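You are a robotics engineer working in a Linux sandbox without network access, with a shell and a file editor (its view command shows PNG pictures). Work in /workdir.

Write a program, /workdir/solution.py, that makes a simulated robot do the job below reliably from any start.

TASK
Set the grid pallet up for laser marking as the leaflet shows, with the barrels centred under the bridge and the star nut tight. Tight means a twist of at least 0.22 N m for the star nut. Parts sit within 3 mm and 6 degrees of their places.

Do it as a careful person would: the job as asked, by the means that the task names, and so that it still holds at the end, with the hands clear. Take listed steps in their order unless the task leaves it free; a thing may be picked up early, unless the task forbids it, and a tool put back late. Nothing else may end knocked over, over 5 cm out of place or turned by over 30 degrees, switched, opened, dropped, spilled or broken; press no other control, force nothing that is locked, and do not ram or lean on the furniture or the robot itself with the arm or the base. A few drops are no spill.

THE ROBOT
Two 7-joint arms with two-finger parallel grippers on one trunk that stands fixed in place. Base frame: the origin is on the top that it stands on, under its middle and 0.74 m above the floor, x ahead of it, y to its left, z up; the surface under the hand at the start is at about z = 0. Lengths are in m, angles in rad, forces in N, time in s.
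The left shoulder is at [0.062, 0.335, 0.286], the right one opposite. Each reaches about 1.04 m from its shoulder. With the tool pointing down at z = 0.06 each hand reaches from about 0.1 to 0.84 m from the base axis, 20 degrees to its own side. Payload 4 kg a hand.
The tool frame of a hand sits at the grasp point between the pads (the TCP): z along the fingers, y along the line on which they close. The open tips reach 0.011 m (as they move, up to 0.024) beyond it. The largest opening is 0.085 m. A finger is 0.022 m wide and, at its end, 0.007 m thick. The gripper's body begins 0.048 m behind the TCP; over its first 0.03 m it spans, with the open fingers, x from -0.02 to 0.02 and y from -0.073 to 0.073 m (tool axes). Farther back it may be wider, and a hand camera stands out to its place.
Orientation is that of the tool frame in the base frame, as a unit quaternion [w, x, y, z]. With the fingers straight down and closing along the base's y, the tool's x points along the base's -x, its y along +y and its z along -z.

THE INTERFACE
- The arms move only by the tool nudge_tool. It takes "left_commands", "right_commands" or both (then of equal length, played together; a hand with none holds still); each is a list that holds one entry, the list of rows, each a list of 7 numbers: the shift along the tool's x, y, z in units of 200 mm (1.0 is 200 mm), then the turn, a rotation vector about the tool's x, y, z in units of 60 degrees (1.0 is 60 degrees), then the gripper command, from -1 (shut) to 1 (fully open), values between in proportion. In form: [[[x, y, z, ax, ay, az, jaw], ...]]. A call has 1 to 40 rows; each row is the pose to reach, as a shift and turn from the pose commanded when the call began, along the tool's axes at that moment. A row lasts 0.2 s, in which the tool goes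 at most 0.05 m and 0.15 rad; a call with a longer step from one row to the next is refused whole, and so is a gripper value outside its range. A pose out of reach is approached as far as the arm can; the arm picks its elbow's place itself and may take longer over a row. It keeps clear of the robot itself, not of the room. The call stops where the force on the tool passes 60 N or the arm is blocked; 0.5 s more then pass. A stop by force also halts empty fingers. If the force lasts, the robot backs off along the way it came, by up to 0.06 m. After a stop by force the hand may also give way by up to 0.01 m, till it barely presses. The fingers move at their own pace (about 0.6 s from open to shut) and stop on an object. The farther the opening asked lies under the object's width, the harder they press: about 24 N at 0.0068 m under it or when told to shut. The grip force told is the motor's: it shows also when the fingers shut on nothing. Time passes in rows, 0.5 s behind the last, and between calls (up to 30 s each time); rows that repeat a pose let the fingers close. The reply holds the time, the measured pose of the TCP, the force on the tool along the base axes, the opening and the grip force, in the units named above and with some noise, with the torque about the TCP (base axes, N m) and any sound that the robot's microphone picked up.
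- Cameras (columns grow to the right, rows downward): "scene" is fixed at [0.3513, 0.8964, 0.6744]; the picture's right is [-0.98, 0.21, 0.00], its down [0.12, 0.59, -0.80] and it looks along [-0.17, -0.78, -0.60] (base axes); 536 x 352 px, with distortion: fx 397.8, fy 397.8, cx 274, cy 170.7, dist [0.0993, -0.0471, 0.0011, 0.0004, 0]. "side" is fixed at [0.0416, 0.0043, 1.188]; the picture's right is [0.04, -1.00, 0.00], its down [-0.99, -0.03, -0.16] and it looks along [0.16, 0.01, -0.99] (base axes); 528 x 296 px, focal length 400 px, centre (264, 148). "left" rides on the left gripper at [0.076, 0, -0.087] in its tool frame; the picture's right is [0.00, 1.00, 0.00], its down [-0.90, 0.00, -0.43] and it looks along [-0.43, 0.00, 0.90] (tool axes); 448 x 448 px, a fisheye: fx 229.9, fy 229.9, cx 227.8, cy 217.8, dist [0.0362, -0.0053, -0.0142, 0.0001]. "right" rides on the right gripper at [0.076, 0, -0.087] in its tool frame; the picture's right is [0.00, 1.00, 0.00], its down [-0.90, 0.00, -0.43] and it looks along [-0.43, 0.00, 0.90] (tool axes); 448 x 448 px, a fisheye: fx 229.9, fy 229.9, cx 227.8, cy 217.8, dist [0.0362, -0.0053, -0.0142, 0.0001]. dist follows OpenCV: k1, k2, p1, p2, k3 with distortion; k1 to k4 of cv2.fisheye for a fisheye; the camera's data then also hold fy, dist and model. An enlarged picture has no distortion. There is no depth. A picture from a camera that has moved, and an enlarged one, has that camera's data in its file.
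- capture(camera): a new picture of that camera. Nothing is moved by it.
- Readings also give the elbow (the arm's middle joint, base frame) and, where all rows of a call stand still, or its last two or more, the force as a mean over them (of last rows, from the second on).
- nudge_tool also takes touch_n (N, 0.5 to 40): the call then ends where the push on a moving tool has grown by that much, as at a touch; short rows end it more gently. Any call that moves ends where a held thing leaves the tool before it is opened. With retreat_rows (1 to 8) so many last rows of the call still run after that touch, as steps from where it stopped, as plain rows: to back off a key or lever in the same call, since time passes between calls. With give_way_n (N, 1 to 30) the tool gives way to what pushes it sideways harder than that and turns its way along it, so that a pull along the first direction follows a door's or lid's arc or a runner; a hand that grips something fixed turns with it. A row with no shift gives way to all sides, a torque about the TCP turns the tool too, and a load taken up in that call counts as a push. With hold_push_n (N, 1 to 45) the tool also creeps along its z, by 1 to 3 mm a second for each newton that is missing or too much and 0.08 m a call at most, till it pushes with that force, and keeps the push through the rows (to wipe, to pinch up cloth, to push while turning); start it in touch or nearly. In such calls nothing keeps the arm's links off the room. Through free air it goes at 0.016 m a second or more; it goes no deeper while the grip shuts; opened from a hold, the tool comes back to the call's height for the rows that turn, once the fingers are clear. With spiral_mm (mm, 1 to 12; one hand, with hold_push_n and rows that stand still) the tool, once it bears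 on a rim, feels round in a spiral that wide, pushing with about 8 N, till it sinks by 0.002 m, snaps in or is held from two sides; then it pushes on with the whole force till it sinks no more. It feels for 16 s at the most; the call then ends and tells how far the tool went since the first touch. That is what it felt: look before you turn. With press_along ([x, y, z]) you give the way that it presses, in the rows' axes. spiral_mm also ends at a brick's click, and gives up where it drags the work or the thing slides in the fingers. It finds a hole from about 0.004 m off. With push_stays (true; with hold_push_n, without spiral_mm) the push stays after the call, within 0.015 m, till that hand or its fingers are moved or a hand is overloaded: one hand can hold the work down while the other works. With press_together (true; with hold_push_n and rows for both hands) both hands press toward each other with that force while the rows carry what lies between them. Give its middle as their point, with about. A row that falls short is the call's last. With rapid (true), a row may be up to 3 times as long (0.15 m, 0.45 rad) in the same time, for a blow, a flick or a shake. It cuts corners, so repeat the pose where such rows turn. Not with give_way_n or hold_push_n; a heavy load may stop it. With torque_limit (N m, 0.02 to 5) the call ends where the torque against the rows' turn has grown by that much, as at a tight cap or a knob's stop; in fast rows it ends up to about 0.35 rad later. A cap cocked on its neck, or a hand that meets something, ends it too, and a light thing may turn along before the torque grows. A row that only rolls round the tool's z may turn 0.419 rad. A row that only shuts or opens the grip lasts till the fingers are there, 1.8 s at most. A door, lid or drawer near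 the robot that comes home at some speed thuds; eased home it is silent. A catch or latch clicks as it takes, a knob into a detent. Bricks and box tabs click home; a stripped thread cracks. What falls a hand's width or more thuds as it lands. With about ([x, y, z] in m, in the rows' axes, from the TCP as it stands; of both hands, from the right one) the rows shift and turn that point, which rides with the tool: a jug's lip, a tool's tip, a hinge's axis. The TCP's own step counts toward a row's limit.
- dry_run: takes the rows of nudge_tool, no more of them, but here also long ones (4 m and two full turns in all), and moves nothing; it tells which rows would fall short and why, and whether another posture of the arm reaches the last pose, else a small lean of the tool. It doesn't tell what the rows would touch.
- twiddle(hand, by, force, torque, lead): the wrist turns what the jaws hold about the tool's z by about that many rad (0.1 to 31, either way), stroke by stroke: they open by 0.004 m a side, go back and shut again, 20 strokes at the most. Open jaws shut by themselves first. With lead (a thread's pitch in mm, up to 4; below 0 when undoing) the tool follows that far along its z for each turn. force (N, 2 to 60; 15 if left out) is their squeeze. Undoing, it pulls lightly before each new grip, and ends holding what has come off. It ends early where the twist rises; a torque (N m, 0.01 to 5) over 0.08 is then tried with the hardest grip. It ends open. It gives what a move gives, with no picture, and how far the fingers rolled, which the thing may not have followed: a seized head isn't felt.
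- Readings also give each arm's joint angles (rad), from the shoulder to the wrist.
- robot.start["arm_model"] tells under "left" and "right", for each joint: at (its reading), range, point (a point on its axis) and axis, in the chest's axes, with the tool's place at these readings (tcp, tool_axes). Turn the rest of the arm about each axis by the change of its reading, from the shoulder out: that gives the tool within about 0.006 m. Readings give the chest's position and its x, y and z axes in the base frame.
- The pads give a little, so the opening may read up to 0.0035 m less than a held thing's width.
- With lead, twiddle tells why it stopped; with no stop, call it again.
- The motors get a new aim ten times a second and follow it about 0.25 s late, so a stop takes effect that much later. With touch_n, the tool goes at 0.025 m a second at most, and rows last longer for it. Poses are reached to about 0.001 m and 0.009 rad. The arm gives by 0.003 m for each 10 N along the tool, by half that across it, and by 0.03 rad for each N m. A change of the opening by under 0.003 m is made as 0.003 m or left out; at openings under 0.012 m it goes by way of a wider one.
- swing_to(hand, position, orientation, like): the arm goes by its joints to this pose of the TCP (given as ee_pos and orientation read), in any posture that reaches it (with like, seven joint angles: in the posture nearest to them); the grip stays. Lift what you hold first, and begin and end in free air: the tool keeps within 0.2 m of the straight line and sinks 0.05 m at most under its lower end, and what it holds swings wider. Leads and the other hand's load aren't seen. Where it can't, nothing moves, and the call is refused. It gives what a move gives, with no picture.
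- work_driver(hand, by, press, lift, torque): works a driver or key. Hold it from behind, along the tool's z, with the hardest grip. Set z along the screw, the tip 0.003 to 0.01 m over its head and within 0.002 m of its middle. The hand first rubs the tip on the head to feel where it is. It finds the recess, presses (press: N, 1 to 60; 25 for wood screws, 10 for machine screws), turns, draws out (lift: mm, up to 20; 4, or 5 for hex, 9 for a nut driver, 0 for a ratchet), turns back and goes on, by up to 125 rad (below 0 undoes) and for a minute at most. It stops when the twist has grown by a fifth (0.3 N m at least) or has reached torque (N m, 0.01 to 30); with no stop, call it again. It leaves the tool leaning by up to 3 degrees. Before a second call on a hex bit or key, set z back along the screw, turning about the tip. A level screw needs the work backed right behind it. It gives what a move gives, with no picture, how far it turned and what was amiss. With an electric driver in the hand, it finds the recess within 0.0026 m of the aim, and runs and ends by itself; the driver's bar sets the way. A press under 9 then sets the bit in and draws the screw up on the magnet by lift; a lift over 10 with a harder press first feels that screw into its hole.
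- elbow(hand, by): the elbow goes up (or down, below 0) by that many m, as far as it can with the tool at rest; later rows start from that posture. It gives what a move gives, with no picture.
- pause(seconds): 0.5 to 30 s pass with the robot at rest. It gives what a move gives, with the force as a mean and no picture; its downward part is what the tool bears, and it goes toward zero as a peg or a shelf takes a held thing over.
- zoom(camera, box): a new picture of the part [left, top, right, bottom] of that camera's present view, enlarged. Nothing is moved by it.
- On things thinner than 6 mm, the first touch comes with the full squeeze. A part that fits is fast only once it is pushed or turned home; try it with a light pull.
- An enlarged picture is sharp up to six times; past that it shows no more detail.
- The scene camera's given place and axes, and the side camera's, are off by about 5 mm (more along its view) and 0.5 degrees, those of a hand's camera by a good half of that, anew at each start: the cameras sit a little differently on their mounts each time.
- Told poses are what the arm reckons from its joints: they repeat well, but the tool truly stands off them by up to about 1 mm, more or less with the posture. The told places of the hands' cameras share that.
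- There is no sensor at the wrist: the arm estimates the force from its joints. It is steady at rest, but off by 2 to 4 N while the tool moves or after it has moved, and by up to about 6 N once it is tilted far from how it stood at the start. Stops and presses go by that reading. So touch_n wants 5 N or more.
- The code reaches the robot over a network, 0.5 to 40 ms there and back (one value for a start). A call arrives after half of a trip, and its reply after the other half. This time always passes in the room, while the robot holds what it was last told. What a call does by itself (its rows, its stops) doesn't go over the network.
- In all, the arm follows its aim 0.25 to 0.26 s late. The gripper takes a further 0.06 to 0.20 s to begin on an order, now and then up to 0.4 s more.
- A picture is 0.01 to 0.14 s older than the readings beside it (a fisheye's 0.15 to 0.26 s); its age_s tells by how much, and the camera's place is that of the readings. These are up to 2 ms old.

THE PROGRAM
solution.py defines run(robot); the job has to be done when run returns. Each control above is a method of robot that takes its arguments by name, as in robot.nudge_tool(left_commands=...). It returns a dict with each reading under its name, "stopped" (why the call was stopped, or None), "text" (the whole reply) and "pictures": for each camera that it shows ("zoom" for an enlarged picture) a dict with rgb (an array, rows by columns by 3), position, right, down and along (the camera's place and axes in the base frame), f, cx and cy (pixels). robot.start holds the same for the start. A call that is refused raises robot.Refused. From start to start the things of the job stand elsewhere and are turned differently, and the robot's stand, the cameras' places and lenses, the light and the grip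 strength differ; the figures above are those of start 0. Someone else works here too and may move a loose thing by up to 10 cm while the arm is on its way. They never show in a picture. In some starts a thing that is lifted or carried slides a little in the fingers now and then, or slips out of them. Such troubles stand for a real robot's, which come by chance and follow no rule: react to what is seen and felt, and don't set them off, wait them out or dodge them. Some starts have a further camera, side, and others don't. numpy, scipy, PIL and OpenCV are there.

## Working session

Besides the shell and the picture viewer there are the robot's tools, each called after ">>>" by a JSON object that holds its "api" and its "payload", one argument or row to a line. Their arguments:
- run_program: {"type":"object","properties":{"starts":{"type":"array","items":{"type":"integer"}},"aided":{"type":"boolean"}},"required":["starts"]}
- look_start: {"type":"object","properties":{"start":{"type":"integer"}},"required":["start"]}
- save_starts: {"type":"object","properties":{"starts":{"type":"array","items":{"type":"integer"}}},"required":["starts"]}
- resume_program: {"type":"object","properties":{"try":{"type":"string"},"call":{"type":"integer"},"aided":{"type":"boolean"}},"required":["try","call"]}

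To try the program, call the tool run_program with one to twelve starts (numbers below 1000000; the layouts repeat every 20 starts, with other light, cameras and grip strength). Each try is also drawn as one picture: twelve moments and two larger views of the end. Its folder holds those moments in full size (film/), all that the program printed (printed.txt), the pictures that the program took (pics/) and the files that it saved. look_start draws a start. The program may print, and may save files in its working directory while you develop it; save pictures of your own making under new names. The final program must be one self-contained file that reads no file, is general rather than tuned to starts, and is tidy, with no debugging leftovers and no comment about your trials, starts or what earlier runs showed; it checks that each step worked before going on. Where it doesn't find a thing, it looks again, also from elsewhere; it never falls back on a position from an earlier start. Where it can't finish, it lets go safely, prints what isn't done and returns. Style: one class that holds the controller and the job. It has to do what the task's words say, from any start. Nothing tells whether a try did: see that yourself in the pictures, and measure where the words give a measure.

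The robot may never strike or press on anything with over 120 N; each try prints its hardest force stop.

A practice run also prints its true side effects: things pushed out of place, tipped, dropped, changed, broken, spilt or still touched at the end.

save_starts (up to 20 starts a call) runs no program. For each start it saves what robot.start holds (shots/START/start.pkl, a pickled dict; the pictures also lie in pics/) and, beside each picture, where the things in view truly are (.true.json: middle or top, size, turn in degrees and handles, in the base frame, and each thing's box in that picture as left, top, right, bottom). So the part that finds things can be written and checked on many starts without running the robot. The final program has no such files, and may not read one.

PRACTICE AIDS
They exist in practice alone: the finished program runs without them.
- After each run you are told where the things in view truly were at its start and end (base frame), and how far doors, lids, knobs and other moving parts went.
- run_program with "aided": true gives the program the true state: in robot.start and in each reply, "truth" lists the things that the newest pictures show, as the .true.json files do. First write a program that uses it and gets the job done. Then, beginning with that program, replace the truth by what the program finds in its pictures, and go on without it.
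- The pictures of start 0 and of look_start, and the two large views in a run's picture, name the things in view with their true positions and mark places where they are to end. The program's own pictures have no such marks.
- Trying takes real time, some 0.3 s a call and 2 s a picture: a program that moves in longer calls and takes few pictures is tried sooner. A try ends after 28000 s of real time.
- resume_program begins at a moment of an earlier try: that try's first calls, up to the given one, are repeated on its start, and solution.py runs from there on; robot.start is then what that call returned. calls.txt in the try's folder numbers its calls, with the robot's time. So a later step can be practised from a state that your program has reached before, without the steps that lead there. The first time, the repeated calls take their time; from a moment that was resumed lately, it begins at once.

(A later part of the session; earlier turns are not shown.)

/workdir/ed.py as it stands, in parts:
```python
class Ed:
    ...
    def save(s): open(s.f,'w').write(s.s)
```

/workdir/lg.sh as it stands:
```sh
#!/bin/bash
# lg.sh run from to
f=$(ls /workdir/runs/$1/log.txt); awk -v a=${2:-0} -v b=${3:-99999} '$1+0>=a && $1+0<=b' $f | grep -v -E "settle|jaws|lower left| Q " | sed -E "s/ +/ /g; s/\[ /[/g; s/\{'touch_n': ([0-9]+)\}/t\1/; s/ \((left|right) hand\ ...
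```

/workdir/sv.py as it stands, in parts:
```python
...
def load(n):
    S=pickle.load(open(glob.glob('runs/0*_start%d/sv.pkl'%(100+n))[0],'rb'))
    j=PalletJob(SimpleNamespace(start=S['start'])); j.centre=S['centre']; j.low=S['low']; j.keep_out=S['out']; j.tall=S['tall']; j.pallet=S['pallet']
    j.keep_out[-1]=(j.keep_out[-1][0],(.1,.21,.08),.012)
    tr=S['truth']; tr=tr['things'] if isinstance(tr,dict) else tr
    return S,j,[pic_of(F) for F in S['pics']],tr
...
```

>>> {"api": "run_program", "payload": {
  "starts": [275,276,277,278,279,280,281,282,283,284,285,292]
}}

```text
start 275: the program ran to its end; ended at 744 s after 364 calls; force stops 0; side effects: none; picture: runs/039_start275/film.png
truly, at the start (base frame, m): locating pin middle [0.137, 0.188, 0.015], turned -6.0 degrees; locating pin middle [0.109, 0.079, 0.015], turned 105.0 degrees; locating pin middle [0.096, 0.134, 0.015], turned -130.0 degrees; locating pin middle [0.28, 0.466, 0.015], turned 134.0 degrees; sensor barrel middle [0.24, -0.297, 0.018], turned -90.0 degrees; sensor barrel middle [0.24, -0.349, 0.018], turned -90.0 degrees; plate nest middle [0.37, 0.447, 0.013], turned 80.0 degrees; vee block middle [0.403, 0.313, 0.014], turned -12.0 degrees; blank tag middle [0.24, -0.203, 0.016], turned -90.0 degrees; clamp bridge middle [0.43, -0.306, 0.01], turned 171.0 degrees; star nut middle [0.153, 0.029, 0.013], turned -111.0 degrees; leaflet middle [0.565, -0.013, 0.133], turned -91.0 degrees
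truly, at the end (base frame, m): locating pin middle [0.26, 0.03, 0.023], turned 118.0 degrees; locating pin middle [0.34, 0.07, 0.023], turned 139.0 degrees; locating pin middle [0.26, 0.11, 0.023], turned -142.0 degrees; locating pin middle [0.34, -0.05, 0.023], turned 34.0 degrees; sensor barrel middle [0.34, 0.04, 0.052], turned -90.0 degrees; sensor barrel middle [0.34, -0.02, 0.052], turned -90.0 degrees; plate nest middle [0.26, 0.07, 0.033], turned 90.0 degrees; vee block middle [0.341, 0.01, 0.034], turned -90.0 degrees; blank tag middle [0.26, 0.07, 0.044], turned -90.0 degrees; clamp bridge middle [0.34, 0.01, 0.061], turned -90.0 degrees; star nut middle [0.34, 0.01, 0.083], turned 109.0 degrees

start 276: the program ran to its end; ended at 720 s after 345 calls; force stops 0; side effects: none; picture: runs/039_start276/film.png
truly, at the start (base frame, m): locating pin middle [0.271, 0.218, 0.015], turned -58.0 degrees; locating pin middle [0.192, 0.342, 0.015], turned 131.0 degrees; locating pin middle [0.243, 0.054, 0.015], turned -96.0 degrees; locating pin middle [0.155, 0.119, 0.015], turned 41.0 degrees; sensor barrel middle [0.29, -0.297, 0.018], turned -90.0 degrees; sensor barrel middle [0.29, -0.349, 0.018], turned -90.0 degrees; plate nest middle [0.406, 0.352, 0.013], turned -141.0 degrees; vee block middle [0.574, 0.342, 0.014], turned -70.0 degrees; blank tag middle [0.285, -0.204, 0.016], turned -89.0 degrees; clamp bridge middle [0.418, -0.29, 0.01], turned -148.0 degrees; star nut middle [0.409, -0.104, 0.013], turned -12.0 degrees; leaflet middle [0.614, 0.02, 0.133], turned -90.0 degrees
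truly, at the end (base frame, m): locating pin middle [0.39, -0.05, 0.023], turned -71.0 degrees; locating pin middle [0.31, 0.11, 0.023], turned 143.0 degrees; locating pin middle [0.31, 0.03, 0.023], turned -107.0 degrees; locating pin middle [0.39, 0.07, 0.023], turned 142.0 degrees; sensor barrel middle [0.39, 0.039, 0.052], turned -90.0 degrees; sensor barrel middle [0.391, -0.021, 0.052], turned -90.0 degrees; plate nest middle [0.31, 0.069, 0.033], turned -90.0 degrees; vee block middle [0.39, 0.009, 0.034], turned 90.0 degrees; blank tag middle [0.311, 0.069, 0.044], turned -90.0 degrees; clamp bridge middle [0.39, 0.01, 0.061], turned -90.0 degrees; star nut middle [0.39, 0.01, 0.083], turned 169.0 degrees

start 277: the program ran to its end; ended at 739 s after 367 calls; force stops 0; side effects: none; picture: runs/039_start277/film.png
truly, at the start (base frame, m): locating pin middle [0.511, 0.288, 0.015], turned -87.0 degrees; locating pin middle [0.202, 0.245, 0.015], turned 68.0 degrees; locating pin middle [0.352, 0.428, 0.015], turned 173.0 degrees; locating pin middle [0.481, 0.339, 0.015], turned 169.0 degrees; sensor barrel middle [0.29, -0.347, 0.018], turned -90.0 degrees; sensor barrel middle [0.29, -0.399, 0.018], turned -90.0 degrees; plate nest middle [0.37, 0.246, 0.013], turned -94.0 degrees; vee block middle [0.157, 0.131, 0.014], turned 12.0 degrees; blank tag middle [0.29, -0.253, 0.016], turned -90.0 degrees; clamp bridge middle [0.22, -0.095, 0.01], turned -71.0 degrees; star nut middle [0.511, -0.308, 0.013], turned -33.0 degrees; leaflet middle [0.587, -0.014, 0.133], turned -92.0 degrees
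truly, at the end (base frame, m): locating pin middle [0.31, -0.02, 0.023], turned -98.0 degrees; locating pin middle [0.31, 0.06, 0.023], turned -169.0 degrees; locating pin middle [0.39, 0.02, 0.023], turned 117.0 degrees; locating pin middle [0.39, -0.1, 0.023], turned -180.0 degrees; sensor barrel middle [0.391, -0.01, 0.052], turned -90.0 degrees; sensor barrel middle [0.39, -0.07, 0.052], turned -90.0 degrees; plate nest middle [0.31, 0.019, 0.033], turned -90.0 degrees; vee block middle [0.391, -0.04, 0.034], turned 90.0 degrees; blank tag middle [0.311, 0.019, 0.044], turned -90.0 degrees; clamp bridge middle [0.39, -0.041, 0.061], turned -90.0 degrees; star nut middle [0.39, -0.04, 0.083], turned -12.0 degrees

start 278: the program ran to its end; ended at 811 s after 382 calls; force stops 0; side effects: none; picture: runs/039_start278/film.png
truly, at the start (base frame, m): locating pin middle [0.215, 0.116, 0.015], turned 6.0 degrees; locating pin middle [0.256, 0.404, 0.015], turned 97.0 degrees; locating pin middle [0.323, 0.382, 0.015], turned 64.0 degrees; locating pin middle [0.475, -0.036, 0.015], turned -123.0 degrees; sensor barrel middle [0.29, -0.347, 0.018], turned -90.0 degrees; sensor barrel middle [0.29, -0.399, 0.018], turned -90.0 degrees; plate nest middle [0.345, 0.248, 0.013], turned 116.0 degrees; vee block middle [0.475, 0.298, 0.014], turned 74.0 degrees; blank tag middle [0.29, -0.253, 0.016], turned -90.0 degrees; clamp bridge middle [0.24, -0.025, 0.01], turned -111.0 degrees; star nut middle [0.205, -0.156, 0.013], turned 83.0 degrees; leaflet middle [0.622, -0.013, 0.133], turned -90.0 degrees
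truly, at the end (base frame, m): locating pin middle [0.31, 0.06, 0.023], turned -157.0 degrees; sensor barrel middle [0.39, -0.01, 0.052], turned -90.0 degrees; sensor barrel middle [0.39, -0.07, 0.052], turned -90.0 degrees; plate nest middle [0.31, 0.02, 0.033], turned -90.0 degrees; vee block middle [0.39, -0.04, 0.034], turned 90.0 degrees; blank tag middle [0.31, 0.02, 0.044], turned -90.0 degrees; clamp bridge middle [0.39, -0.04, 0.061], turned 90.0 degrees; star nut middle [0.39, -0.04, 0.083], turned 46.0 degrees

start 279: the program ran to its end; ended at 782 s after 392 calls; force stops 0; side effects: none; picture: runs/039_start279/film.png
truly, at the start (base frame, m): locating pin middle [0.345, 0.147, 0.015], turned 77.0 degrees; locating pin middle [0.166, 0.042, 0.015], turned -143.0 degrees; locating pin middle [0.315, 0.299, 0.015], turned -94.0 degrees; locating pin middle [0.127, 0.176, 0.015], turned 60.0 degrees; sensor barrel middle [0.29, -0.397, 0.018], turned -90.0 degrees; sensor barrel middle [0.29, -0.449, 0.018], turned -90.0 degrees; plate nest middle [0.173, -0.087, 0.013], turned 158.0 degrees; vee block middle [0.486, 0.317, 0.014], turned -1.0 degrees; blank tag middle [0.29, -0.303, 0.016], turned -90.0 degrees; clamp bridge middle [0.427, -0.252, 0.01], turned -34.0 degrees; star nut middle [0.205, -0.308, 0.013], turned 27.0 degrees; leaflet middle [0.611, -0.145, 0.133], turned -92.0 degrees
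truly, at the end (base frame, m): locating pin middle [0.39, -0.03, 0.023], turned 7.0 degrees; sensor barrel middle [0.39, -0.061, 0.052], turned -90.0 degrees; sensor barrel middle [0.39, -0.121, 0.052], turned -90.0 degrees; plate nest middle [0.31, -0.031, 0.033], turned 90.0 degrees; vee block middle [0.39, -0.091, 0.034], turned -90.0 degrees; blank tag middle [0.31, -0.031, 0.044], turned -90.0 degrees; clamp bridge middle [0.389, -0.091, 0.061], turned 90.0 degrees; star nut middle [0.39, -0.09, 0.083], turned -73.0 degrees

start 280: the program ran to its end; ended at 901 s after 427 calls; force stops 0; side effects: none; picture: runs/039_start280/film.png
truly, at the start (base frame, m): locating pin middle [0.221, 0.047, 0.015], turned -160.0 degrees; locating pin middle [0.436, 0.275, 0.015], turned 73.0 degrees; locating pin middle [0.163, 0.281, 0.015], turned 158.0 degrees; locating pin middle [0.208, 0.235, 0.015], turned 168.0 degrees; sensor barrel middle [0.29, -0.347, 0.018], turned -90.0 degrees; sensor barrel middle [0.29, -0.399, 0.018], turned -90.0 degrees; plate nest middle [0.236, 0.137, 0.013], turned -140.0 degrees; vee block middle [0.378, 0.402, 0.014], turned -146.0 degrees; blank tag middle [0.293, -0.259, 0.016], turned -87.0 degrees; clamp bridge middle [0.457, -0.39, 0.01], turned -16.0 degrees; star nut middle [0.146, -0.192, 0.013], turned 39.0 degrees; leaflet middle [0.608, -0.025, 0.133], turned -92.0 degrees
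truly, at the end (base frame, m): locating pin middle [0.31, -0.02, 0.023], turned -29.0 degrees; locating pin middle [0.31, 0.06, 0.023], turned -78.0 degrees; locating pin middle [0.39, -0.1, 0.023], turned 157.0 degrees; sensor barrel middle [0.39, -0.01, 0.052], turned -90.0 degrees; sensor barrel middle [0.39, -0.07, 0.052], turned -90.0 degrees; plate nest middle [0.311, 0.02, 0.033], turned -90.0 degrees; vee block middle [0.39, -0.04, 0.034], turned 90.0 degrees; blank tag middle [0.311, 0.019, 0.044], turned -90.0 degrees; clamp bridge middle [0.39, -0.04, 0.061], turned 90.0 degrees; star nut middle [0.39, -0.04, 0.083], turned 169.0 degrees

start 281: the program ran to its end; ended at 812 s after 403 calls; force stops 0; side effects: none; picture: runs/039_start281/film.png
truly, at the start (base frame, m): locating pin middle [0.206, 0.264, 0.015], turned -1.0 degrees; locating pin middle [0.143, 0.051, 0.015], turned -96.0 degrees; locating pin middle [0.235, 0.11, 0.015], turned -45.0 degrees; locating pin middle [0.344, 0.23, 0.015], turned -105.0 degrees; sensor barrel middle [0.29, -0.347, 0.018], turned -90.0 degrees; sensor barrel middle [0.29, -0.399, 0.018], turned -90.0 degrees; plate nest middle [0.4, 0.477, 0.013], turned 84.0 degrees; vee block middle [0.478, 0.333, 0.014], turned 25.0 degrees; blank tag middle [0.29, -0.253, 0.016], turned -90.0 degrees; clamp bridge middle [0.21, -0.1, 0.01], turned -99.0 degrees; star nut middle [0.515, -0.38, 0.013], turned 163.0 degrees; leaflet middle [0.606, 0.023, 0.133], turned -84.0 degrees
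truly, at the end (base frame, m): locating pin middle [0.31, 0.06, 0.023], turned 33.0 degrees; sensor barrel middle [0.39, -0.01, 0.052], turned -90.0 degrees; sensor barrel middle [0.39, -0.07, 0.052], turned -90.0 degrees; plate nest middle [0.31, 0.02, 0.033], turned 90.0 degrees; vee block middle [0.39, -0.04, 0.034], turned -90.0 degrees; blank tag middle [0.31, 0.02, 0.044], turned -90.0 degrees; clamp bridge middle [0.39, -0.04, 0.061], turned 90.0 degrees; star nut middle [0.39, -0.04, 0.083], turned 167.0 degrees

start 282: the program ran to its end; ended at 751 s after 361 calls; force stops 0; side effects: none; picture: runs/039_start282/film.png
truly, at the start (base frame, m): locating pin middle [0.259, 0.314, 0.015], turned 152.0 degrees; locating pin middle [0.158, 0.28, 0.015], turned -84.0 degrees; locating pin middle [0.1, 0.041, 0.015], turned 85.0 degrees; locating pin middle [0.423, 0.021, 0.015], turned -77.0 degrees; sensor barrel middle [0.24, -0.397, 0.018], turned -90.0 degrees; sensor barrel middle [0.24, -0.449, 0.018], turned -90.0 degrees; plate nest middle [0.354, 0.176, 0.013], turned -64.0 degrees; vee block middle [0.485, 0.318, 0.014], turned -168.0 degrees; blank tag middle [0.235, -0.313, 0.016], turned -91.0 degrees; clamp bridge middle [0.354, -0.513, 0.01], turned -48.0 degrees; star nut middle [0.257, -0.567, 0.013], turned 76.0 degrees; leaflet middle [0.562, -0.078, 0.133], turned -92.0 degrees
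truly, at the end (base frame, m): locating pin middle [0.34, -0.03, 0.023], turned -100.0 degrees; locating pin middle [0.26, -0.07, 0.023], turned -51.0 degrees; locating pin middle [0.34, -0.15, 0.023], turned 123.0 degrees; sensor barrel middle [0.34, -0.06, 0.052], turned -90.0 degrees; sensor barrel middle [0.34, -0.12, 0.052], turned -90.0 degrees; plate nest middle [0.26, -0.03, 0.033], turned 90.0 degrees; vee block middle [0.339, -0.09, 0.034], turned 90.0 degrees; blank tag middle [0.261, -0.031, 0.044], turned -90.0 degrees; clamp bridge middle [0.34, -0.089, 0.062], turned 90.0 degrees; star nut middle [0.34, -0.09, 0.084], turned -54.0 degrees

start 283: the program ran to its end; ended at 754 s after 373 calls; force stops 0; side effects: none; picture: runs/039_start283/film.png
truly, at the start (base frame, m): locating pin middle [0.383, 0.249, 0.015], turned -160.0 degrees; locating pin middle [0.119, 0.452, 0.015], turned -119.0 degrees; locating pin middle [0.307, 0.509, 0.015], turned -27.0 degrees; locating pin middle [0.259, 0.319, 0.015], turned 68.0 degrees; sensor barrel middle [0.24, -0.297, 0.018], turned -90.0 degrees; sensor barrel middle [0.24, -0.349, 0.018], turned -90.0 degrees; plate nest middle [0.501, 0.417, 0.013], turned 51.0 degrees; vee block middle [0.009, 0.179, 0.014], turned 130.0 degrees; blank tag middle [0.243, -0.203, 0.016], turned -93.0 degrees; clamp bridge middle [0.463, -0.279, 0.01], turned -66.0 degrees; star nut middle [0.397, -0.184, 0.013], turned -143.0 degrees; leaflet middle [0.547, 0.018, 0.133], turned -87.0 degrees
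truly, at the end (base frame, m): locating pin middle [0.34, -0.05, 0.023], turned -148.0 degrees; locating pin middle [0.26, 0.11, 0.023], turned 117.0 degrees; locating pin middle [0.26, 0.03, 0.023], turned -151.0 degrees; sensor barrel middle [0.34, 0.041, 0.052], turned -90.0 degrees; sensor barrel middle [0.34, -0.019, 0.052], turned -90.0 degrees; plate nest middle [0.26, 0.07, 0.033], turned -90.0 degrees; vee block middle [0.34, 0.011, 0.034], turned -90.0 degrees; blank tag middle [0.26, 0.069, 0.044], turned -90.0 degrees; clamp bridge middle [0.34, 0.01, 0.061], turned -90.0 degrees; star nut middle [0.34, 0.01, 0.083], turned 105.0 degrees

start 284: the program ran to its end; ended at 869 s after 430 calls; force stops 0; side effects: none; picture: runs/039_start284/film.png
truly, at the start (base frame, m): locating pin middle [0.273, 0.055, 0.015], turned -17.0 degrees; locating pin middle [0.422, 0.149, 0.015], turned 48.0 degrees; locating pin middle [0.421, 0.111, 0.015], turned -90.0 degrees; locating pin middle [0.202, 0.06, 0.015], turned 31.0 degrees; sensor barrel middle [0.29, -0.447, 0.018], turned -90.0 degrees; sensor barrel middle [0.29, -0.499, 0.018], turned -90.0 degrees; plate nest middle [0.371, 0.287, 0.013], turned -167.0 degrees; vee block middle [0.068, 0.188, 0.014], turned 15.0 degrees; blank tag middle [0.286, -0.359, 0.016], turned -89.0 degrees; clamp bridge middle [0.488, -0.356, 0.01], turned 19.0 degrees; star nut middle [0.077, -0.133, 0.013], turned -111.0 degrees; leaflet middle [0.563, -0.011, 0.133], turned -89.0 degrees
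truly, at the end (base frame, m): locating pin middle [0.39, -0.08, 0.023], turned 84.0 degrees; locating pin middle [0.31, -0.12, 0.023], turned 60.0 degrees; locating pin middle [0.39, -0.2, 0.023], turned 146.0 degrees; locating pin middle [0.31, -0.04, 0.023], turned 133.0 degrees; sensor barrel middle [0.39, -0.11, 0.052], turned -90.0 degrees; sensor barrel middle [0.39, -0.17, 0.052], turned -90.0 degrees; plate nest middle [0.31, -0.08, 0.033], turned 90.0 degrees; vee block middle [0.389, -0.14, 0.034], turned 90.0 degrees; blank tag middle [0.31, -0.079, 0.044], turned -90.0 degrees; clamp bridge middle [0.389, -0.139, 0.062], turned 90.0 degrees; star nut middle [0.39, -0.14, 0.083], turned 53.0 degrees

start 285: the program ran to its end; ended at 759 s after 357 calls; force stops 0; side effects: none; picture: runs/039_start285/film.png
truly, at the start (base frame, m): locating pin middle [0.159, 0.211, 0.015], turned 159.0 degrees; locating pin middle [0.423, 0.171, 0.015], turned -138.0 degrees; locating pin middle [0.208, 0.379, 0.015], turned -129.0 degrees; locating pin middle [0.161, 0.122, 0.015], turned -19.0 degrees; sensor barrel middle [0.29, -0.347, 0.018], turned -90.0 degrees; sensor barrel middle [0.29, -0.399, 0.018], turned -90.0 degrees; plate nest middle [0.331, 0.253, 0.013], turned -106.0 degrees; vee block middle [0.47, 0.288, 0.014], turned -56.0 degrees; blank tag middle [0.289, -0.261, 0.016], turned -88.0 degrees; clamp bridge middle [0.192, -0.469, 0.01], turned -40.0 degrees; star nut middle [0.418, -0.25, 0.013], turned 52.0 degrees; leaflet middle [0.62, -0.057, 0.133], turned -91.0 degrees
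truly, at the end (base frame, m): locating pin middle [0.31, -0.02, 0.023], turned -146.0 degrees; locating pin middle [0.39, -0.1, 0.023], turned -127.0 degrees; locating pin middle [0.31, 0.06, 0.023], turned -72.0 degrees; locating pin middle [0.39, 0.02, 0.023], turned 81.0 degrees; sensor barrel middle [0.39, -0.011, 0.052], turned -89.0 degrees; sensor barrel middle [0.39, -0.071, 0.052], turned -89.0 degrees; plate nest middle [0.311, 0.021, 0.033], turned -90.0 degrees; vee block middle [0.39, -0.041, 0.034], turned 91.0 degrees; blank tag middle [0.311, 0.021, 0.044], turned -90.0 degrees; clamp bridge middle [0.39, -0.039, 0.061], turned 90.0 degrees; star nut middle [0.39, -0.04, 0.083], turned -128.0 degrees

start 292: the program ran to its end; ended at 908 s after 481 calls; force stops 0; side effects: none; picture: runs/039_start292/film.png
truly, at the start (base frame, m): locating pin middle [0.368, 0.249, 0.015], turned 99.0 degrees; locating pin middle [0.422, 0.042, 0.015], turned -126.0 degrees; locating pin middle [0.19, 0.293, 0.015], turned 22.0 degrees; locating pin middle [0.452, 0.18, 0.015], turned 106.0 degrees; sensor barrel middle [0.29, -0.447, 0.018], turned -90.0 degrees; sensor barrel middle [0.29, -0.499, 0.018], turned -90.0 degrees; plate nest middle [0.1, 0.12, 0.013], turned -27.0 degrees; vee block middle [0.406, 0.087, 0.014], turned -179.0 degrees; blank tag middle [0.29, -0.353, 0.016], turned -90.0 degrees; clamp bridge middle [0.383, -0.301, 0.01], turned 68.0 degrees; star nut middle [0.18, -0.385, 0.013], turned 5.0 degrees; leaflet middle [0.613, -0.12, 0.133], turned -92.0 degrees
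truly, at the end (base frame, m): locating pin middle [0.31, -0.12, 0.023], turned -161.0 degrees; locating pin middle [0.31, -0.04, 0.023], turned 33.0 degrees; locating pin middle [0.39, -0.2, 0.023], turned 73.0 degrees; sensor barrel middle [0.391, -0.109, 0.052], turned -90.0 degrees; sensor barrel middle [0.391, -0.169, 0.052], turned -90.0 degrees; plate nest middle [0.311, -0.081, 0.033], turned -90.0 degrees; vee block middle [0.39, -0.139, 0.034], turned -90.0 degrees; blank tag middle [0.311, -0.08, 0.044], turned -90.0 degrees; clamp bridge middle [0.389, -0.139, 0.061], turned 90.0 degrees; star nut middle [0.39, -0.14, 0.083], turned 48.0 degrees
```

```bash
cd /workdir; python3 sm.py 039; for d in runs/039_*; do echo $d $(grep -c " plan " $d/log.txt) $(grep twiddle $d/log.txt | tail -1 | cut -c1-220); done; ls runs/039_start292
```

```text
039_start275 put 11 elb 0.27 t 744.4  
039_start276 put 11 elb 0 t 719.7  
039_start277 put 11 elb 0 t 738.5  
039_start278 put 11 elb 0.26 t 811.0 LOST:nes@298 loc.74 
039_start279 put 11 elb 0 t 782.4 STOP@257 TRAVEL:False@259 SLIP:blo@259 LOST:blo@260 loc.58 
039_start280 put 11 elb 0.24 t 900.8 LOST:bri@486 loc.49 SLIP:bri@539 STOP@539 LOST:bri@540 loc.80 
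039_start281 put 11 elb 0 t 811.8 STOP@284 TRAVEL:False@287 SLIP:nes@287 LOST:nes@288 loc.74 LOST:bri@488 loc.46 
039_start282 put 11 elb 0.38 t 750.8 SPIRAL@276 
039_start283 put 11 elb 0.3 t 753.6  
039_start284 put 11 elb 0.35 t 868.6 STOP@154 TRAVEL:False@155 SLIP:pin@155 LOST:pin@157 loc.63 SPIRAL@222 STOP@518 TRAVEL:False@519 SLIP:bri@519 LOST:bri@521 loc.57 
039_start285 put 11 elb 0 t 759.3 SPIRAL@357 
039_start292 put 11 elb 0 t 907.8 LOST:bri@481 loc.14 loc.73 DET@532 UNWIND:Tru@639 
runs/039_start275 22 651.5 twiddle [339.7 10.2 104.6] F [-1.0, 0.8, -1.0] w 51.5 the twist at the wrist rose to the torque asked for [('fingers rolled', 9.634)]
runs/039_start276 22 617.5 twiddle [389.7 9.6 106.3] F [0.0, -1.2, 1.3] w 51.7 the twist at the wrist rose to the torque asked for [('fingers rolled', 10.542)]
runs/039_start277 22 643.1 twiddle [389.9 -40.3 105.9] F [0.2, 1.3, -1.3] w 51.2 the twist at the wrist rose to the torque asked for [('fingers rolled', 10.542)]
runs/039_start278 24 708.5 twiddle [389.4 -40. 103.7] F [1.8, -1.0, 0.8] w 51.6 the twist at the wrist rose to the torque asked for [('fingers rolled', 10.088)]
runs/039_start279 24 676.9 twiddle [390.7 -90.1 105.5] F [-0.9, 1.1, -1.5] w 51.2 the twist at the wrist rose to the torque asked for [('fingers rolled', 10.996)]
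runs/039_start280 26 797.0 twiddle [389.6 -41.2 106.3] F [2.2, 0.8, -0.5] w 51.6 the twist at the wrist rose to the torque asked for [('fingers rolled', 10.996)]
runs/039_start281 26 717.0 twiddle [389. -40.5 103.5] F [-0.3, 1.3, -0.4] w 51.6 the twist at the wrist rose to the torque asked for [('fingers rolled', 10.542)]
runs/039_start282 22 656.1 twiddle [339.9 -90.6 103.8] F [0.0, -1.4, -1.2] w 51.6 the twist at the wrist rose to the torque asked for [('fingers rolled', 10.088)]
runs/039_start283 22 661.8 twiddle [340.4 9.5 106.8] F [0.9, 1.3, 0.3] w 51.5 the twist at the wrist rose to the torque asked for [('fingers rolled', 9.652)]
runs/039_start284 26 765.1 twiddle [ 389.9 -139.9 102.7] F [2.0, 0.3, -1.2] w 51.2 the twist at the wrist rose to the torque asked for [('fingers rolled', 10.996)]
runs/039_start285 22 656.5 twiddle [390.6 -40.4 105.6] F [-1.6, -1.1, -1.4] w 51.6 the twist at the wrist rose to the torque asked for [('fingers rolled', 10.228)]
runs/039_start292 28 804.1 twiddle [ 389.2 -140.1 103.6] F [-0.8, -0.2, -1.3] w 51.2 the twist at the wrist rose to the torque asked for [('fingers rolled', 11.449)]
calls.txt
film
film.png
fits.pkl
log.txt
pics
printed.txt
seek.pkl
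solution.py
```

```bash
cd /workdir; ./lg.sh 039_start292 470 720 170 | grep -v " Q \|settle" | cut -c1-170 | head -80
```

```text
 481.9 fit#70 bridge share 0.27 step [-0.1 1.2 -0.1 -0. -0.8 -3.9] [385.1 -129.5 60.6] yaw 90.1 tilt 1.1
 481.9 fit#71 bridge share 0.19 step [-0.9 -0.8 0.1 -5.4 0.9 -7.2] [384.4 -131.5 60.8] yaw 89.9 tilt 1.1
 481.9 fit#72 bridge share 0.40 step [0.2 0.4 0.1 0.2 0.6 -7.9] [385.4 -130.3 60.8] yaw 89.9 tilt 1.2
 481.9 fit#73 bridge x3 share 0.29 step [-5. 9.3 -2.4 8. 18. 9.7] [385.2 -130.7 60.8] yaw 90.3 tilt 1.1
 481.9 LOST clamp bridge at [390.2 -140.1 63.2]
 495.1 SEEK#0 clamp bridge truth []
 508.9 locate#74 bridge at [390.2 -140.1 63.2] share 0.14 [386.2 -169. 29.3] yaw 130.2 tilt 105.3
 532.2 locate#75 bridge at [396.2 -208.1 49.5] share 0.73 [394.6 -211.8 44. ] yaw 84.7 tilt 39.8
 532.2 fit#76 bridge share 0.49 step [-0.2 -1.6 -0.2 6.1 0.9 0.7] [395. -219.1 48.1] yaw -94.6 tilt 0.9
 532.2 fit#77 bridge share 0.08 step [-1. -0.1 0.2 -0.6 -1.1 -0.8] [394.1 -217.6 48.5] yaw -94.6 tilt 0.6
 532.2 fit#78 bridge share 0.10 step [-1.1 0.3 -0.1 -0. -0.7 -0.3] [394.1 -217.2 48.2] yaw -94.6 tilt 0.6
 532.2 fit#79 bridge x3 share 0.22 step [-1.1 -9.4 -1.1 6.3 9.9 -80.2] [395.1 -217.5 48.4] yaw -94.6 tilt 0.7
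 532.2 fit#80 bridge share 0.56 step [-0.1 -0. 0. -0.6 0. 1.2] [395.1 -211.8 47.5] yaw -93.9 tilt 179.8
 532.2 fit#81 bridge share 0.13 step [0.5 -0.1 -0.1 0.3 -0.4 0.7] [395.6 -211.9 47.4] yaw -93.9 tilt 179.7
 532.2 fit#82 bridge share 0.05 step [-1. 0.1 -0.1 0.9 0.7 -1.9] [394.1 -211.7 47.4] yaw -94.1 tilt 179.7
 532.2 fit#83 bridge x3 share 0.25 step [-1.1 -3.7 -2. 4.2 -0.5 -69.4] [395.1 -211.8 47.5] yaw -94.0 tilt 179.8
 532.2 fit#84 bridge share 0.32 step [-0. 0.1 0. 0.3 -0.2 -1.8] [408.1 -206.2 49. ] yaw -90.6 tilt 90.6
 532.2 fit#85 bridge share 0.21 step [0. 0.2 -0. 1.1 -0.2 0.2] [408.1 -206.1 49. ] yaw -90.5 tilt 90.6
 532.2 fit#86 bridge share 0.13 step [-0.9 -0.6 -0.1 -0.3 -0.4 1.4] [407.1 -206.9 49. ] yaw -90.4 tilt 90.6
 532.2 fit#87 bridge x3 share 0.22 step [7.9 11.8 -1. -12.8 -10. -9.1] [408.1 -206.3 49. ] yaw -90.5 tilt 90.6
 532.2 sought br[394 -211 43]T0t nu[183 -383 12]
 532.2 plan clamp bridge DETOUR [440. -418.] cost 2.1 right lean -0.00>0.69 w 20 open 40 grip [26.3 -0. 26.8] q7 -1.2 -0.4 cpu 0.6
 548.1 fit#88 bridge share 0.66 step [0.4 -0.4 0.1 -0.1 1.7 2.5] [395. -212.2 44. ] yaw 84.8 tilt 39.8
 548.1 plan clamp bridge DETOUR [440. -418.] cost 2.0 right lean -0.00>0.69 w 20 open 40 grip [26.3 -0. 26.8] q7 -1.2 -0.4 cpu 0.5
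 550.2 nudge t8 -> [394.6 -203.1 74. ] F [-1.1, -0.5, 0.2] w 40.5 
 556.1 fit#89 bridge share 0.42 step [-2.7 -0.1 0. 0.3 0.7 -0.4] [395.1 -214.9 44.1] yaw 90.1 tilt 39.3
 561.3 fit#90 bridge share 0.69 step [-0.2 0.2 -2.2 0.8 34.8 -1.7] [440.1 -418. 44. ] yaw 90.1 tilt 2.0
 562.5 nudge t6 -> row 14: TOUCH [439.8 -390.1 27.9] F [0.8, 1.8, 0.8] w 20.0 
 570.4 fit#91 bridge share 0.84 step [-0.1 1.2 -0.3 0.3 0.1 -6.5] [439.9 -416.8 9.2] yaw 89.6 tilt 0.0
 570.4 plan clamp bridge FINAL cost 0.6 right lean -0.00>0.00 w 20 open 40 grip [0. 0. 30.8] q7 -1.8 -1.0 cpu 0.0
 574.3 fit#92 bridge share 0.86 step [-0.1 0.1 0. -0. -0. 1.6] [439.8 -416.7 9.3] yaw 89.7 tilt 0.0
 574.3 plan clamp bridge FINAL cost 0.5 right lean -0.00>0.00 w 20 open 40 grip [0. 0. 30.8] q7 -1.8 -1.0 cpu 0.0
 577.7 nudge t8 -> [440.5 -416.7 31.2] F [-0.6, 0.2, 1.0] w 40.5 
 582.1 fit#93 bridge share 0.79 step [-0.2 -0.9 -0. 0.1 0.5 -0.7] [440.8 -416.9 9.3] yaw 89.7 tilt 0.0
 588.1 fit#94 bridge share 0.83 step [-0.3 0. -0.2 0. 2.1 0.8] [390.4 -140.5 105.8] yaw 89.7 tilt 0.3
 589.3 fit#95 pallet share 0.94 step [0. -0.2 0.7 0.4 0.3 -0. ] 
 592.6 nudge t6 -> row 18: TOUCH [389.1 -139.7 83.7] F [0.3, -0.3, 1.6] w 20.0 
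 601.2 fit#96 bridge share 0.87 step [-0.4 1. -0.2 1. 0. -3.2] [389.5 -139.1 63. ] yaw 89.6 tilt 0.1
 601.2 PUT clamp bridge tries 4
 601.2 plan star nut DETOUR [160. -238.] cost 1.7 left lean 0.12>0.12 w 34 open 54 grip [1. 1.7 33. ] q7 -2.6 -0.7 cpu 0.3
 617.3 fit#97 ar nut share 0.85 step [-3.6 -1.9 -0.1 0.4 0.1 -70.8] [179.4 -385.9 12.4] yaw 5.9 tilt 0.0
 617.3 plan star nut DETOUR [160. -238.] cost 1.6 left lean 0.25>0.25 w 34 open 54 grip [2.1 3.6 33.8] q7 -2.4 -0.6 cpu 0.4
 621.1 nudge t8 -> [181.2 -382.7 33.7] F [0.3, -0.7, -0.4] w 54.8 
 626.0 fit#98 ar nut share 0.51 step [-0.1 -1.1 -0.1 -0.1 -0.9 0.5] [180.3 -386.5 12.3] yaw 6.0 tilt 0.1
 634.1 before [1.382, 0.86, 0.168]
 639.5 UNWIND left True [1.297, 0.897, -0.049]
 643.6 fit#99 ar nut share 0.56 step [1.7 -0. 1.3 -0.1 6.1 0.9] [161.7 -238.5 38.8] yaw -97.3 tilt 0.4
 644.8 nudge t6 -> row 8: TOUCH [162.2 -239.2 33.4] F [0.7, -1.3, -0.7] w 34.5 
 651.5 fit#100 ar nut share 0.84 step [-1. 0.5 -0.1 -0.2 -0.3 10.9] [159. -237.5 12.4] yaw -96.9 tilt 0.0
 651.5 plan star nut FINAL cost 0.2 left lean -0.00>0.00 w 34 open 54 grip [-0. 0. 31.8] q7 -1.8 0.6 cpu 0.0
 656.4 fit#101 ar nut share 0.91 step [0.7 -0.8 -0. 0.2 0. 0.9] [159.7 -238.3 12.4] yaw -96.8 tilt 0.0
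 656.4 plan star nut FINAL cost 0.1 left lean -0.00>0.00 w 34 open 54 grip [-0. 0. 31.8] q7 -1.8 0.6 cpu 0.0
 659.6 nudge t8 -> [159.1 -238.3 31.4] F [0.1, -0.6, 1.1] w 54.5 
 664.4 fit#102 ar nut share 0.70 step [0.3 -0.4 -0. 0.1 -0.5 1.2] [160.2 -238.6 12.3] yaw -96.8 tilt 0.0
 671.1 fit#103 ar nut share 0.75 step [0.1 -0.2 0.1 0.1 -7.4 2.4] [389. -140.6 117.4] yaw 150.6 tilt 0.5
 672.4 fit#104 pallet share 0.98 step [-0.7 -0.1 0.1 0.2 0. 0.1] 
 678.6 nudge t6 -> row 8: TOUCH [389.5 -138.8 110.3] F [-0.3, 0.7, 0.8] w 34.5 
 680.7 seat z 103.8
 680.7 twiddle [390.2 -139.9 107.3] F [0.4, 0.0, 1.1] w 51.2 [('fingers rolled', 15.184)]
```

View /workdir/runs/039_start292/film.png

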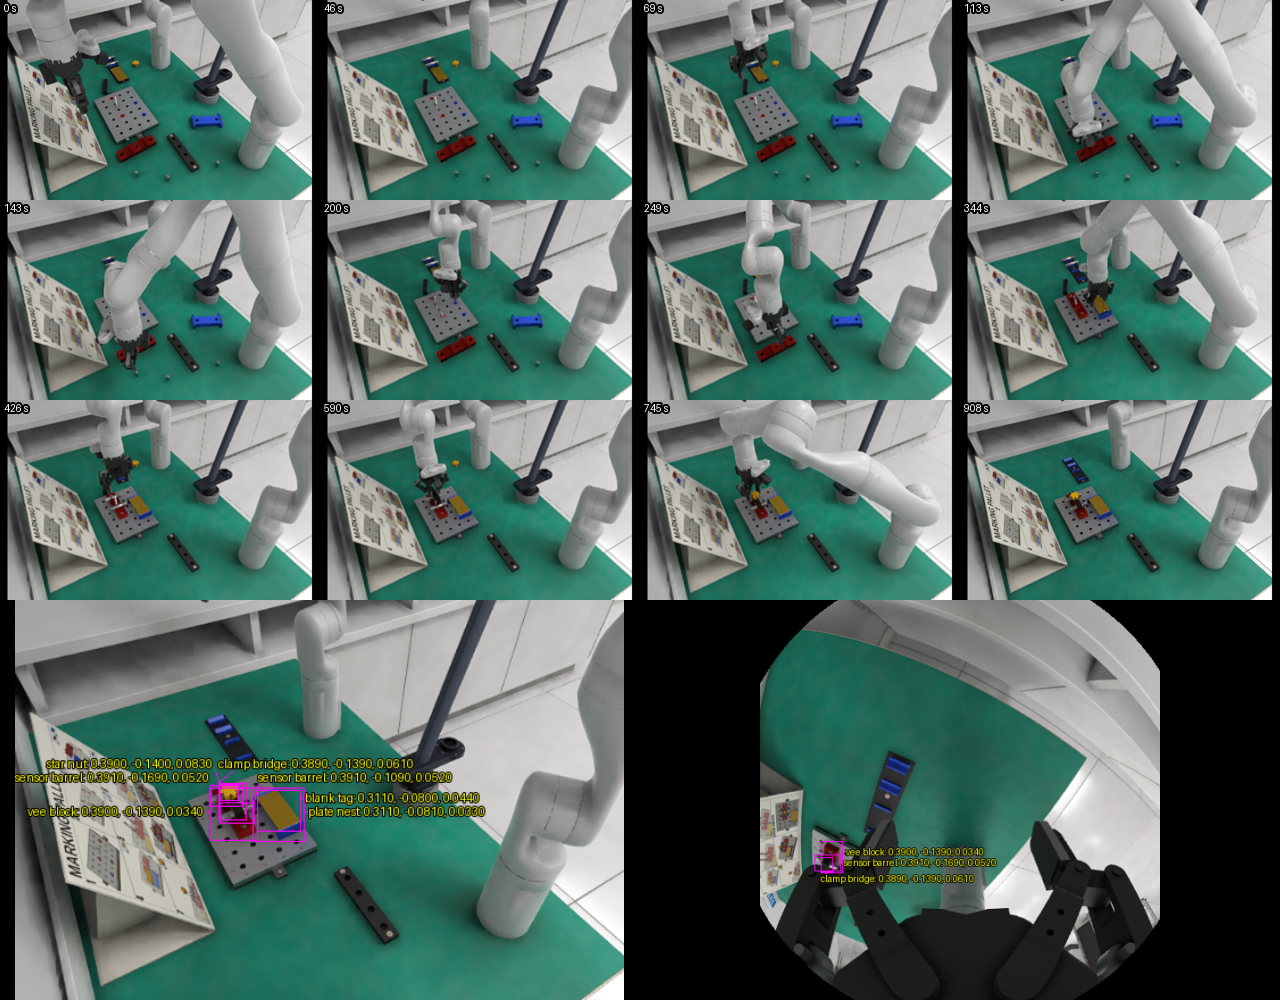

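```bash
cd /workdir; ./lg.sh 039_start292 430 482 190 | grep -v " Q " | cut -c1-190 | head -50
```

```text
 437.6 fit#53 nk tag share 0.84 step [-0. 0.9 -0.2 -11.8 -0.4 1.7] [310.6 -79.3 44. ] yaw -89.7 tilt 0.4
 437.6 fit#54 nk tag share 0.95 step [-0.6 0.2 -0.1 3.1 -3.6 -0.5] [310. -80. 44.1] yaw -89.8 tilt 0.6
 437.6 fit#55 nk tag share 0.95 step [0.2 -0.1 -0.3 2.8 0.9 1.8] [310.8 -80.3 43.9] yaw -89.7 tilt 0.5
 437.6 fit#56 nk tag x3 share 0.91 step [1.4 -0.3 0.7 5.7 -1.1 -11.7] [310.6 -80.2 44.2] yaw -89.8 tilt 0.3
 437.6 fit#57 barrel share 0.81 step [0.1 0. -0. 0.1 0.1 -0.3] [390.1 -169. 53.8] yaw -0.0 tilt 0.0
 437.6 fit#58 barrel share 0.52 step [-0.1 -0.1 -0. 0.1 0.6 0.7] [389.9 -169.1 53.8] yaw 0.0 tilt 0.1
 437.6 fit#59 barrel share 0.71 step [-0.2 -0.1 -0. -0.1 -0.2 -0.5] [389.9 -169.1 53.8] yaw -0.0 tilt 0.0
 437.6 fit#60 barrel x3 share 0.68 step [-0.4 0.2 0.4 0.2 1.4 0.5] [390. -169. 53.8] yaw -0.0 tilt 0.0
 437.6 fit#61 barrel share 0.79 step [0. 0. -0.1 -0. -0.4 0.3] [390.3 -109.1 54.1] yaw -0.1 tilt 0.3
 437.6 fit#62 barrel share 0.66 step [0. -0.1 0. 0. 0.1 -0.7] [390.3 -109.2 54.2] yaw -0.2 tilt 0.3
 437.6 fit#63 barrel share 0.73 step [-0. 0.1 0. -0.2 -0.7 0.3] [390.3 -109.1 54.2] yaw -0.1 tilt 0.4
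 437.6 fit#64 barrel x3 share 0.72 step [-0.4 0.2 0.5 -0.4 -5.1 -0.4] [390.3 -109.1 54.2] yaw -0.1 tilt 0.3
 437.6 plan clamp bridge FINAL cost 1.0 right lean -0.00>-0.00 w 20 open 40 grip [0. 0. 30.8] q7 -1.1 -1.0 cpu 0.1
 443.1 fit#65 bridge share 0.86 step [-0.2 -1.7 -0. 0.3 -0. -38.2] [382.8 -301.7 9.5] yaw 67.8 tilt 0.0
 443.1 plan clamp bridge FINAL cost 0.8 right lean -0.00>0.00 w 20 open 40 grip [0. 0. 30.8] q7 -1.1 -1.0 cpu 0.1
 447.2 nudge t8 -> [382.5 -301.2 30.9] F [-0.3, -0.5, 0.6] w 40.5 
 451.6 fit#66 bridge share 0.21 step [-4. -1.3 0. 0. 0. 0.2] [382.6 -306. 9.5] yaw 67.8 tilt 0.0
 456.9 fit#67 bridge share 0.37 step [-0.3 -1.6 3. 0. -0.5 4.6] [391.4 -139.3 108.3] yaw 90.3 tilt 0.2
 458.1 fit#68 pallet share 0.94 step [0.2 -0.2 0.7 0.1 0.3 -0.1] 
 459.9 nudge t6 -> row 16: TOUCH [388.6 -139.2 83.4] F [-0.8, 0.5, 1.2] w 20.5 
 467.9 fit#69 bridge share 0.36 step [5.9 -4.6 0. 0.3 -0. -13. ] [396.1 -144.7 63.2] yaw 89.0 tilt 0.0
 481.9 fit#70 bridge share 0.27 step [-0.1 1.2 -0.1 -0. -0.8 -3.9] [385.1 -129.5 60.6] yaw 90.1 tilt 1.1
 481.9 fit#71 bridge share 0.19 step [-0.9 -0.8 0.1 -5.4 0.9 -7.2] [384.4 -131.5 60.8] yaw 89.9 tilt 1.1
 481.9 fit#72 bridge share 0.40 step [0.2 0.4 0.1 0.2 0.6 -7.9] [385.4 -130.3 60.8] yaw 89.9 tilt 1.2
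 481.9 fit#73 bridge x3 share 0.29 step [-5. 9.3 -2.4 8. 18. 9.7] [385.2 -130.7 60.8] yaw 90.3 tilt 1.1
 481.9 LOST clamp bridge at [390.2 -140.1 63.2]
```

```bash
cd /workdir; ls *.py; python3 - <<'E'
import pickle, numpy as np
from PIL import Image
F=pickle.load(open('runs/039_start292/fits.pkl','rb'))
ims=[Image.fromarray(F[i]['data']['rgb']).resize((420,420)) for i in (65,66,67,68,69,70)]
W=Image.new('RGB',(1260,840))
for k,im in enumerate(ims): W.paste(im,(420*(k%3),420*(k//3)))
W.save('/tmp/v.png')
E
```

```text
cal.py
cd1.py
cd2.py
chk.py
dbg.py
dd.py
dev1.py
ed.py
er.py
er2.py
er3.py
er4.py
er5.py
fa.py
fv.py
kin.py
ld.py
lf.py
lf2.py
lib0.py
mont.py
nt.py
ortho.py
rf.py
sk.py
sk2.py
sk3.py
sk4.py
sk5.py
sk6.py
sk7.py
sk8.py
sk9.py
sm.py
solution.py
sv.py
sv2.py
t0.py
t1.py
t2.py
tp.py
tp2.py
tp3.py
tp4.py
ud.py
up.py
vc.py
vs.py
vt.py
vt1.py
vt2.py
vt3.py
vt4.py
vt5.py
vt6.py
vt7.py
vt8.py
x_drop.py
x_move.py
x_post.py
x_slip.py
x_survey.py
x_tag.py
x_tag2.py
```

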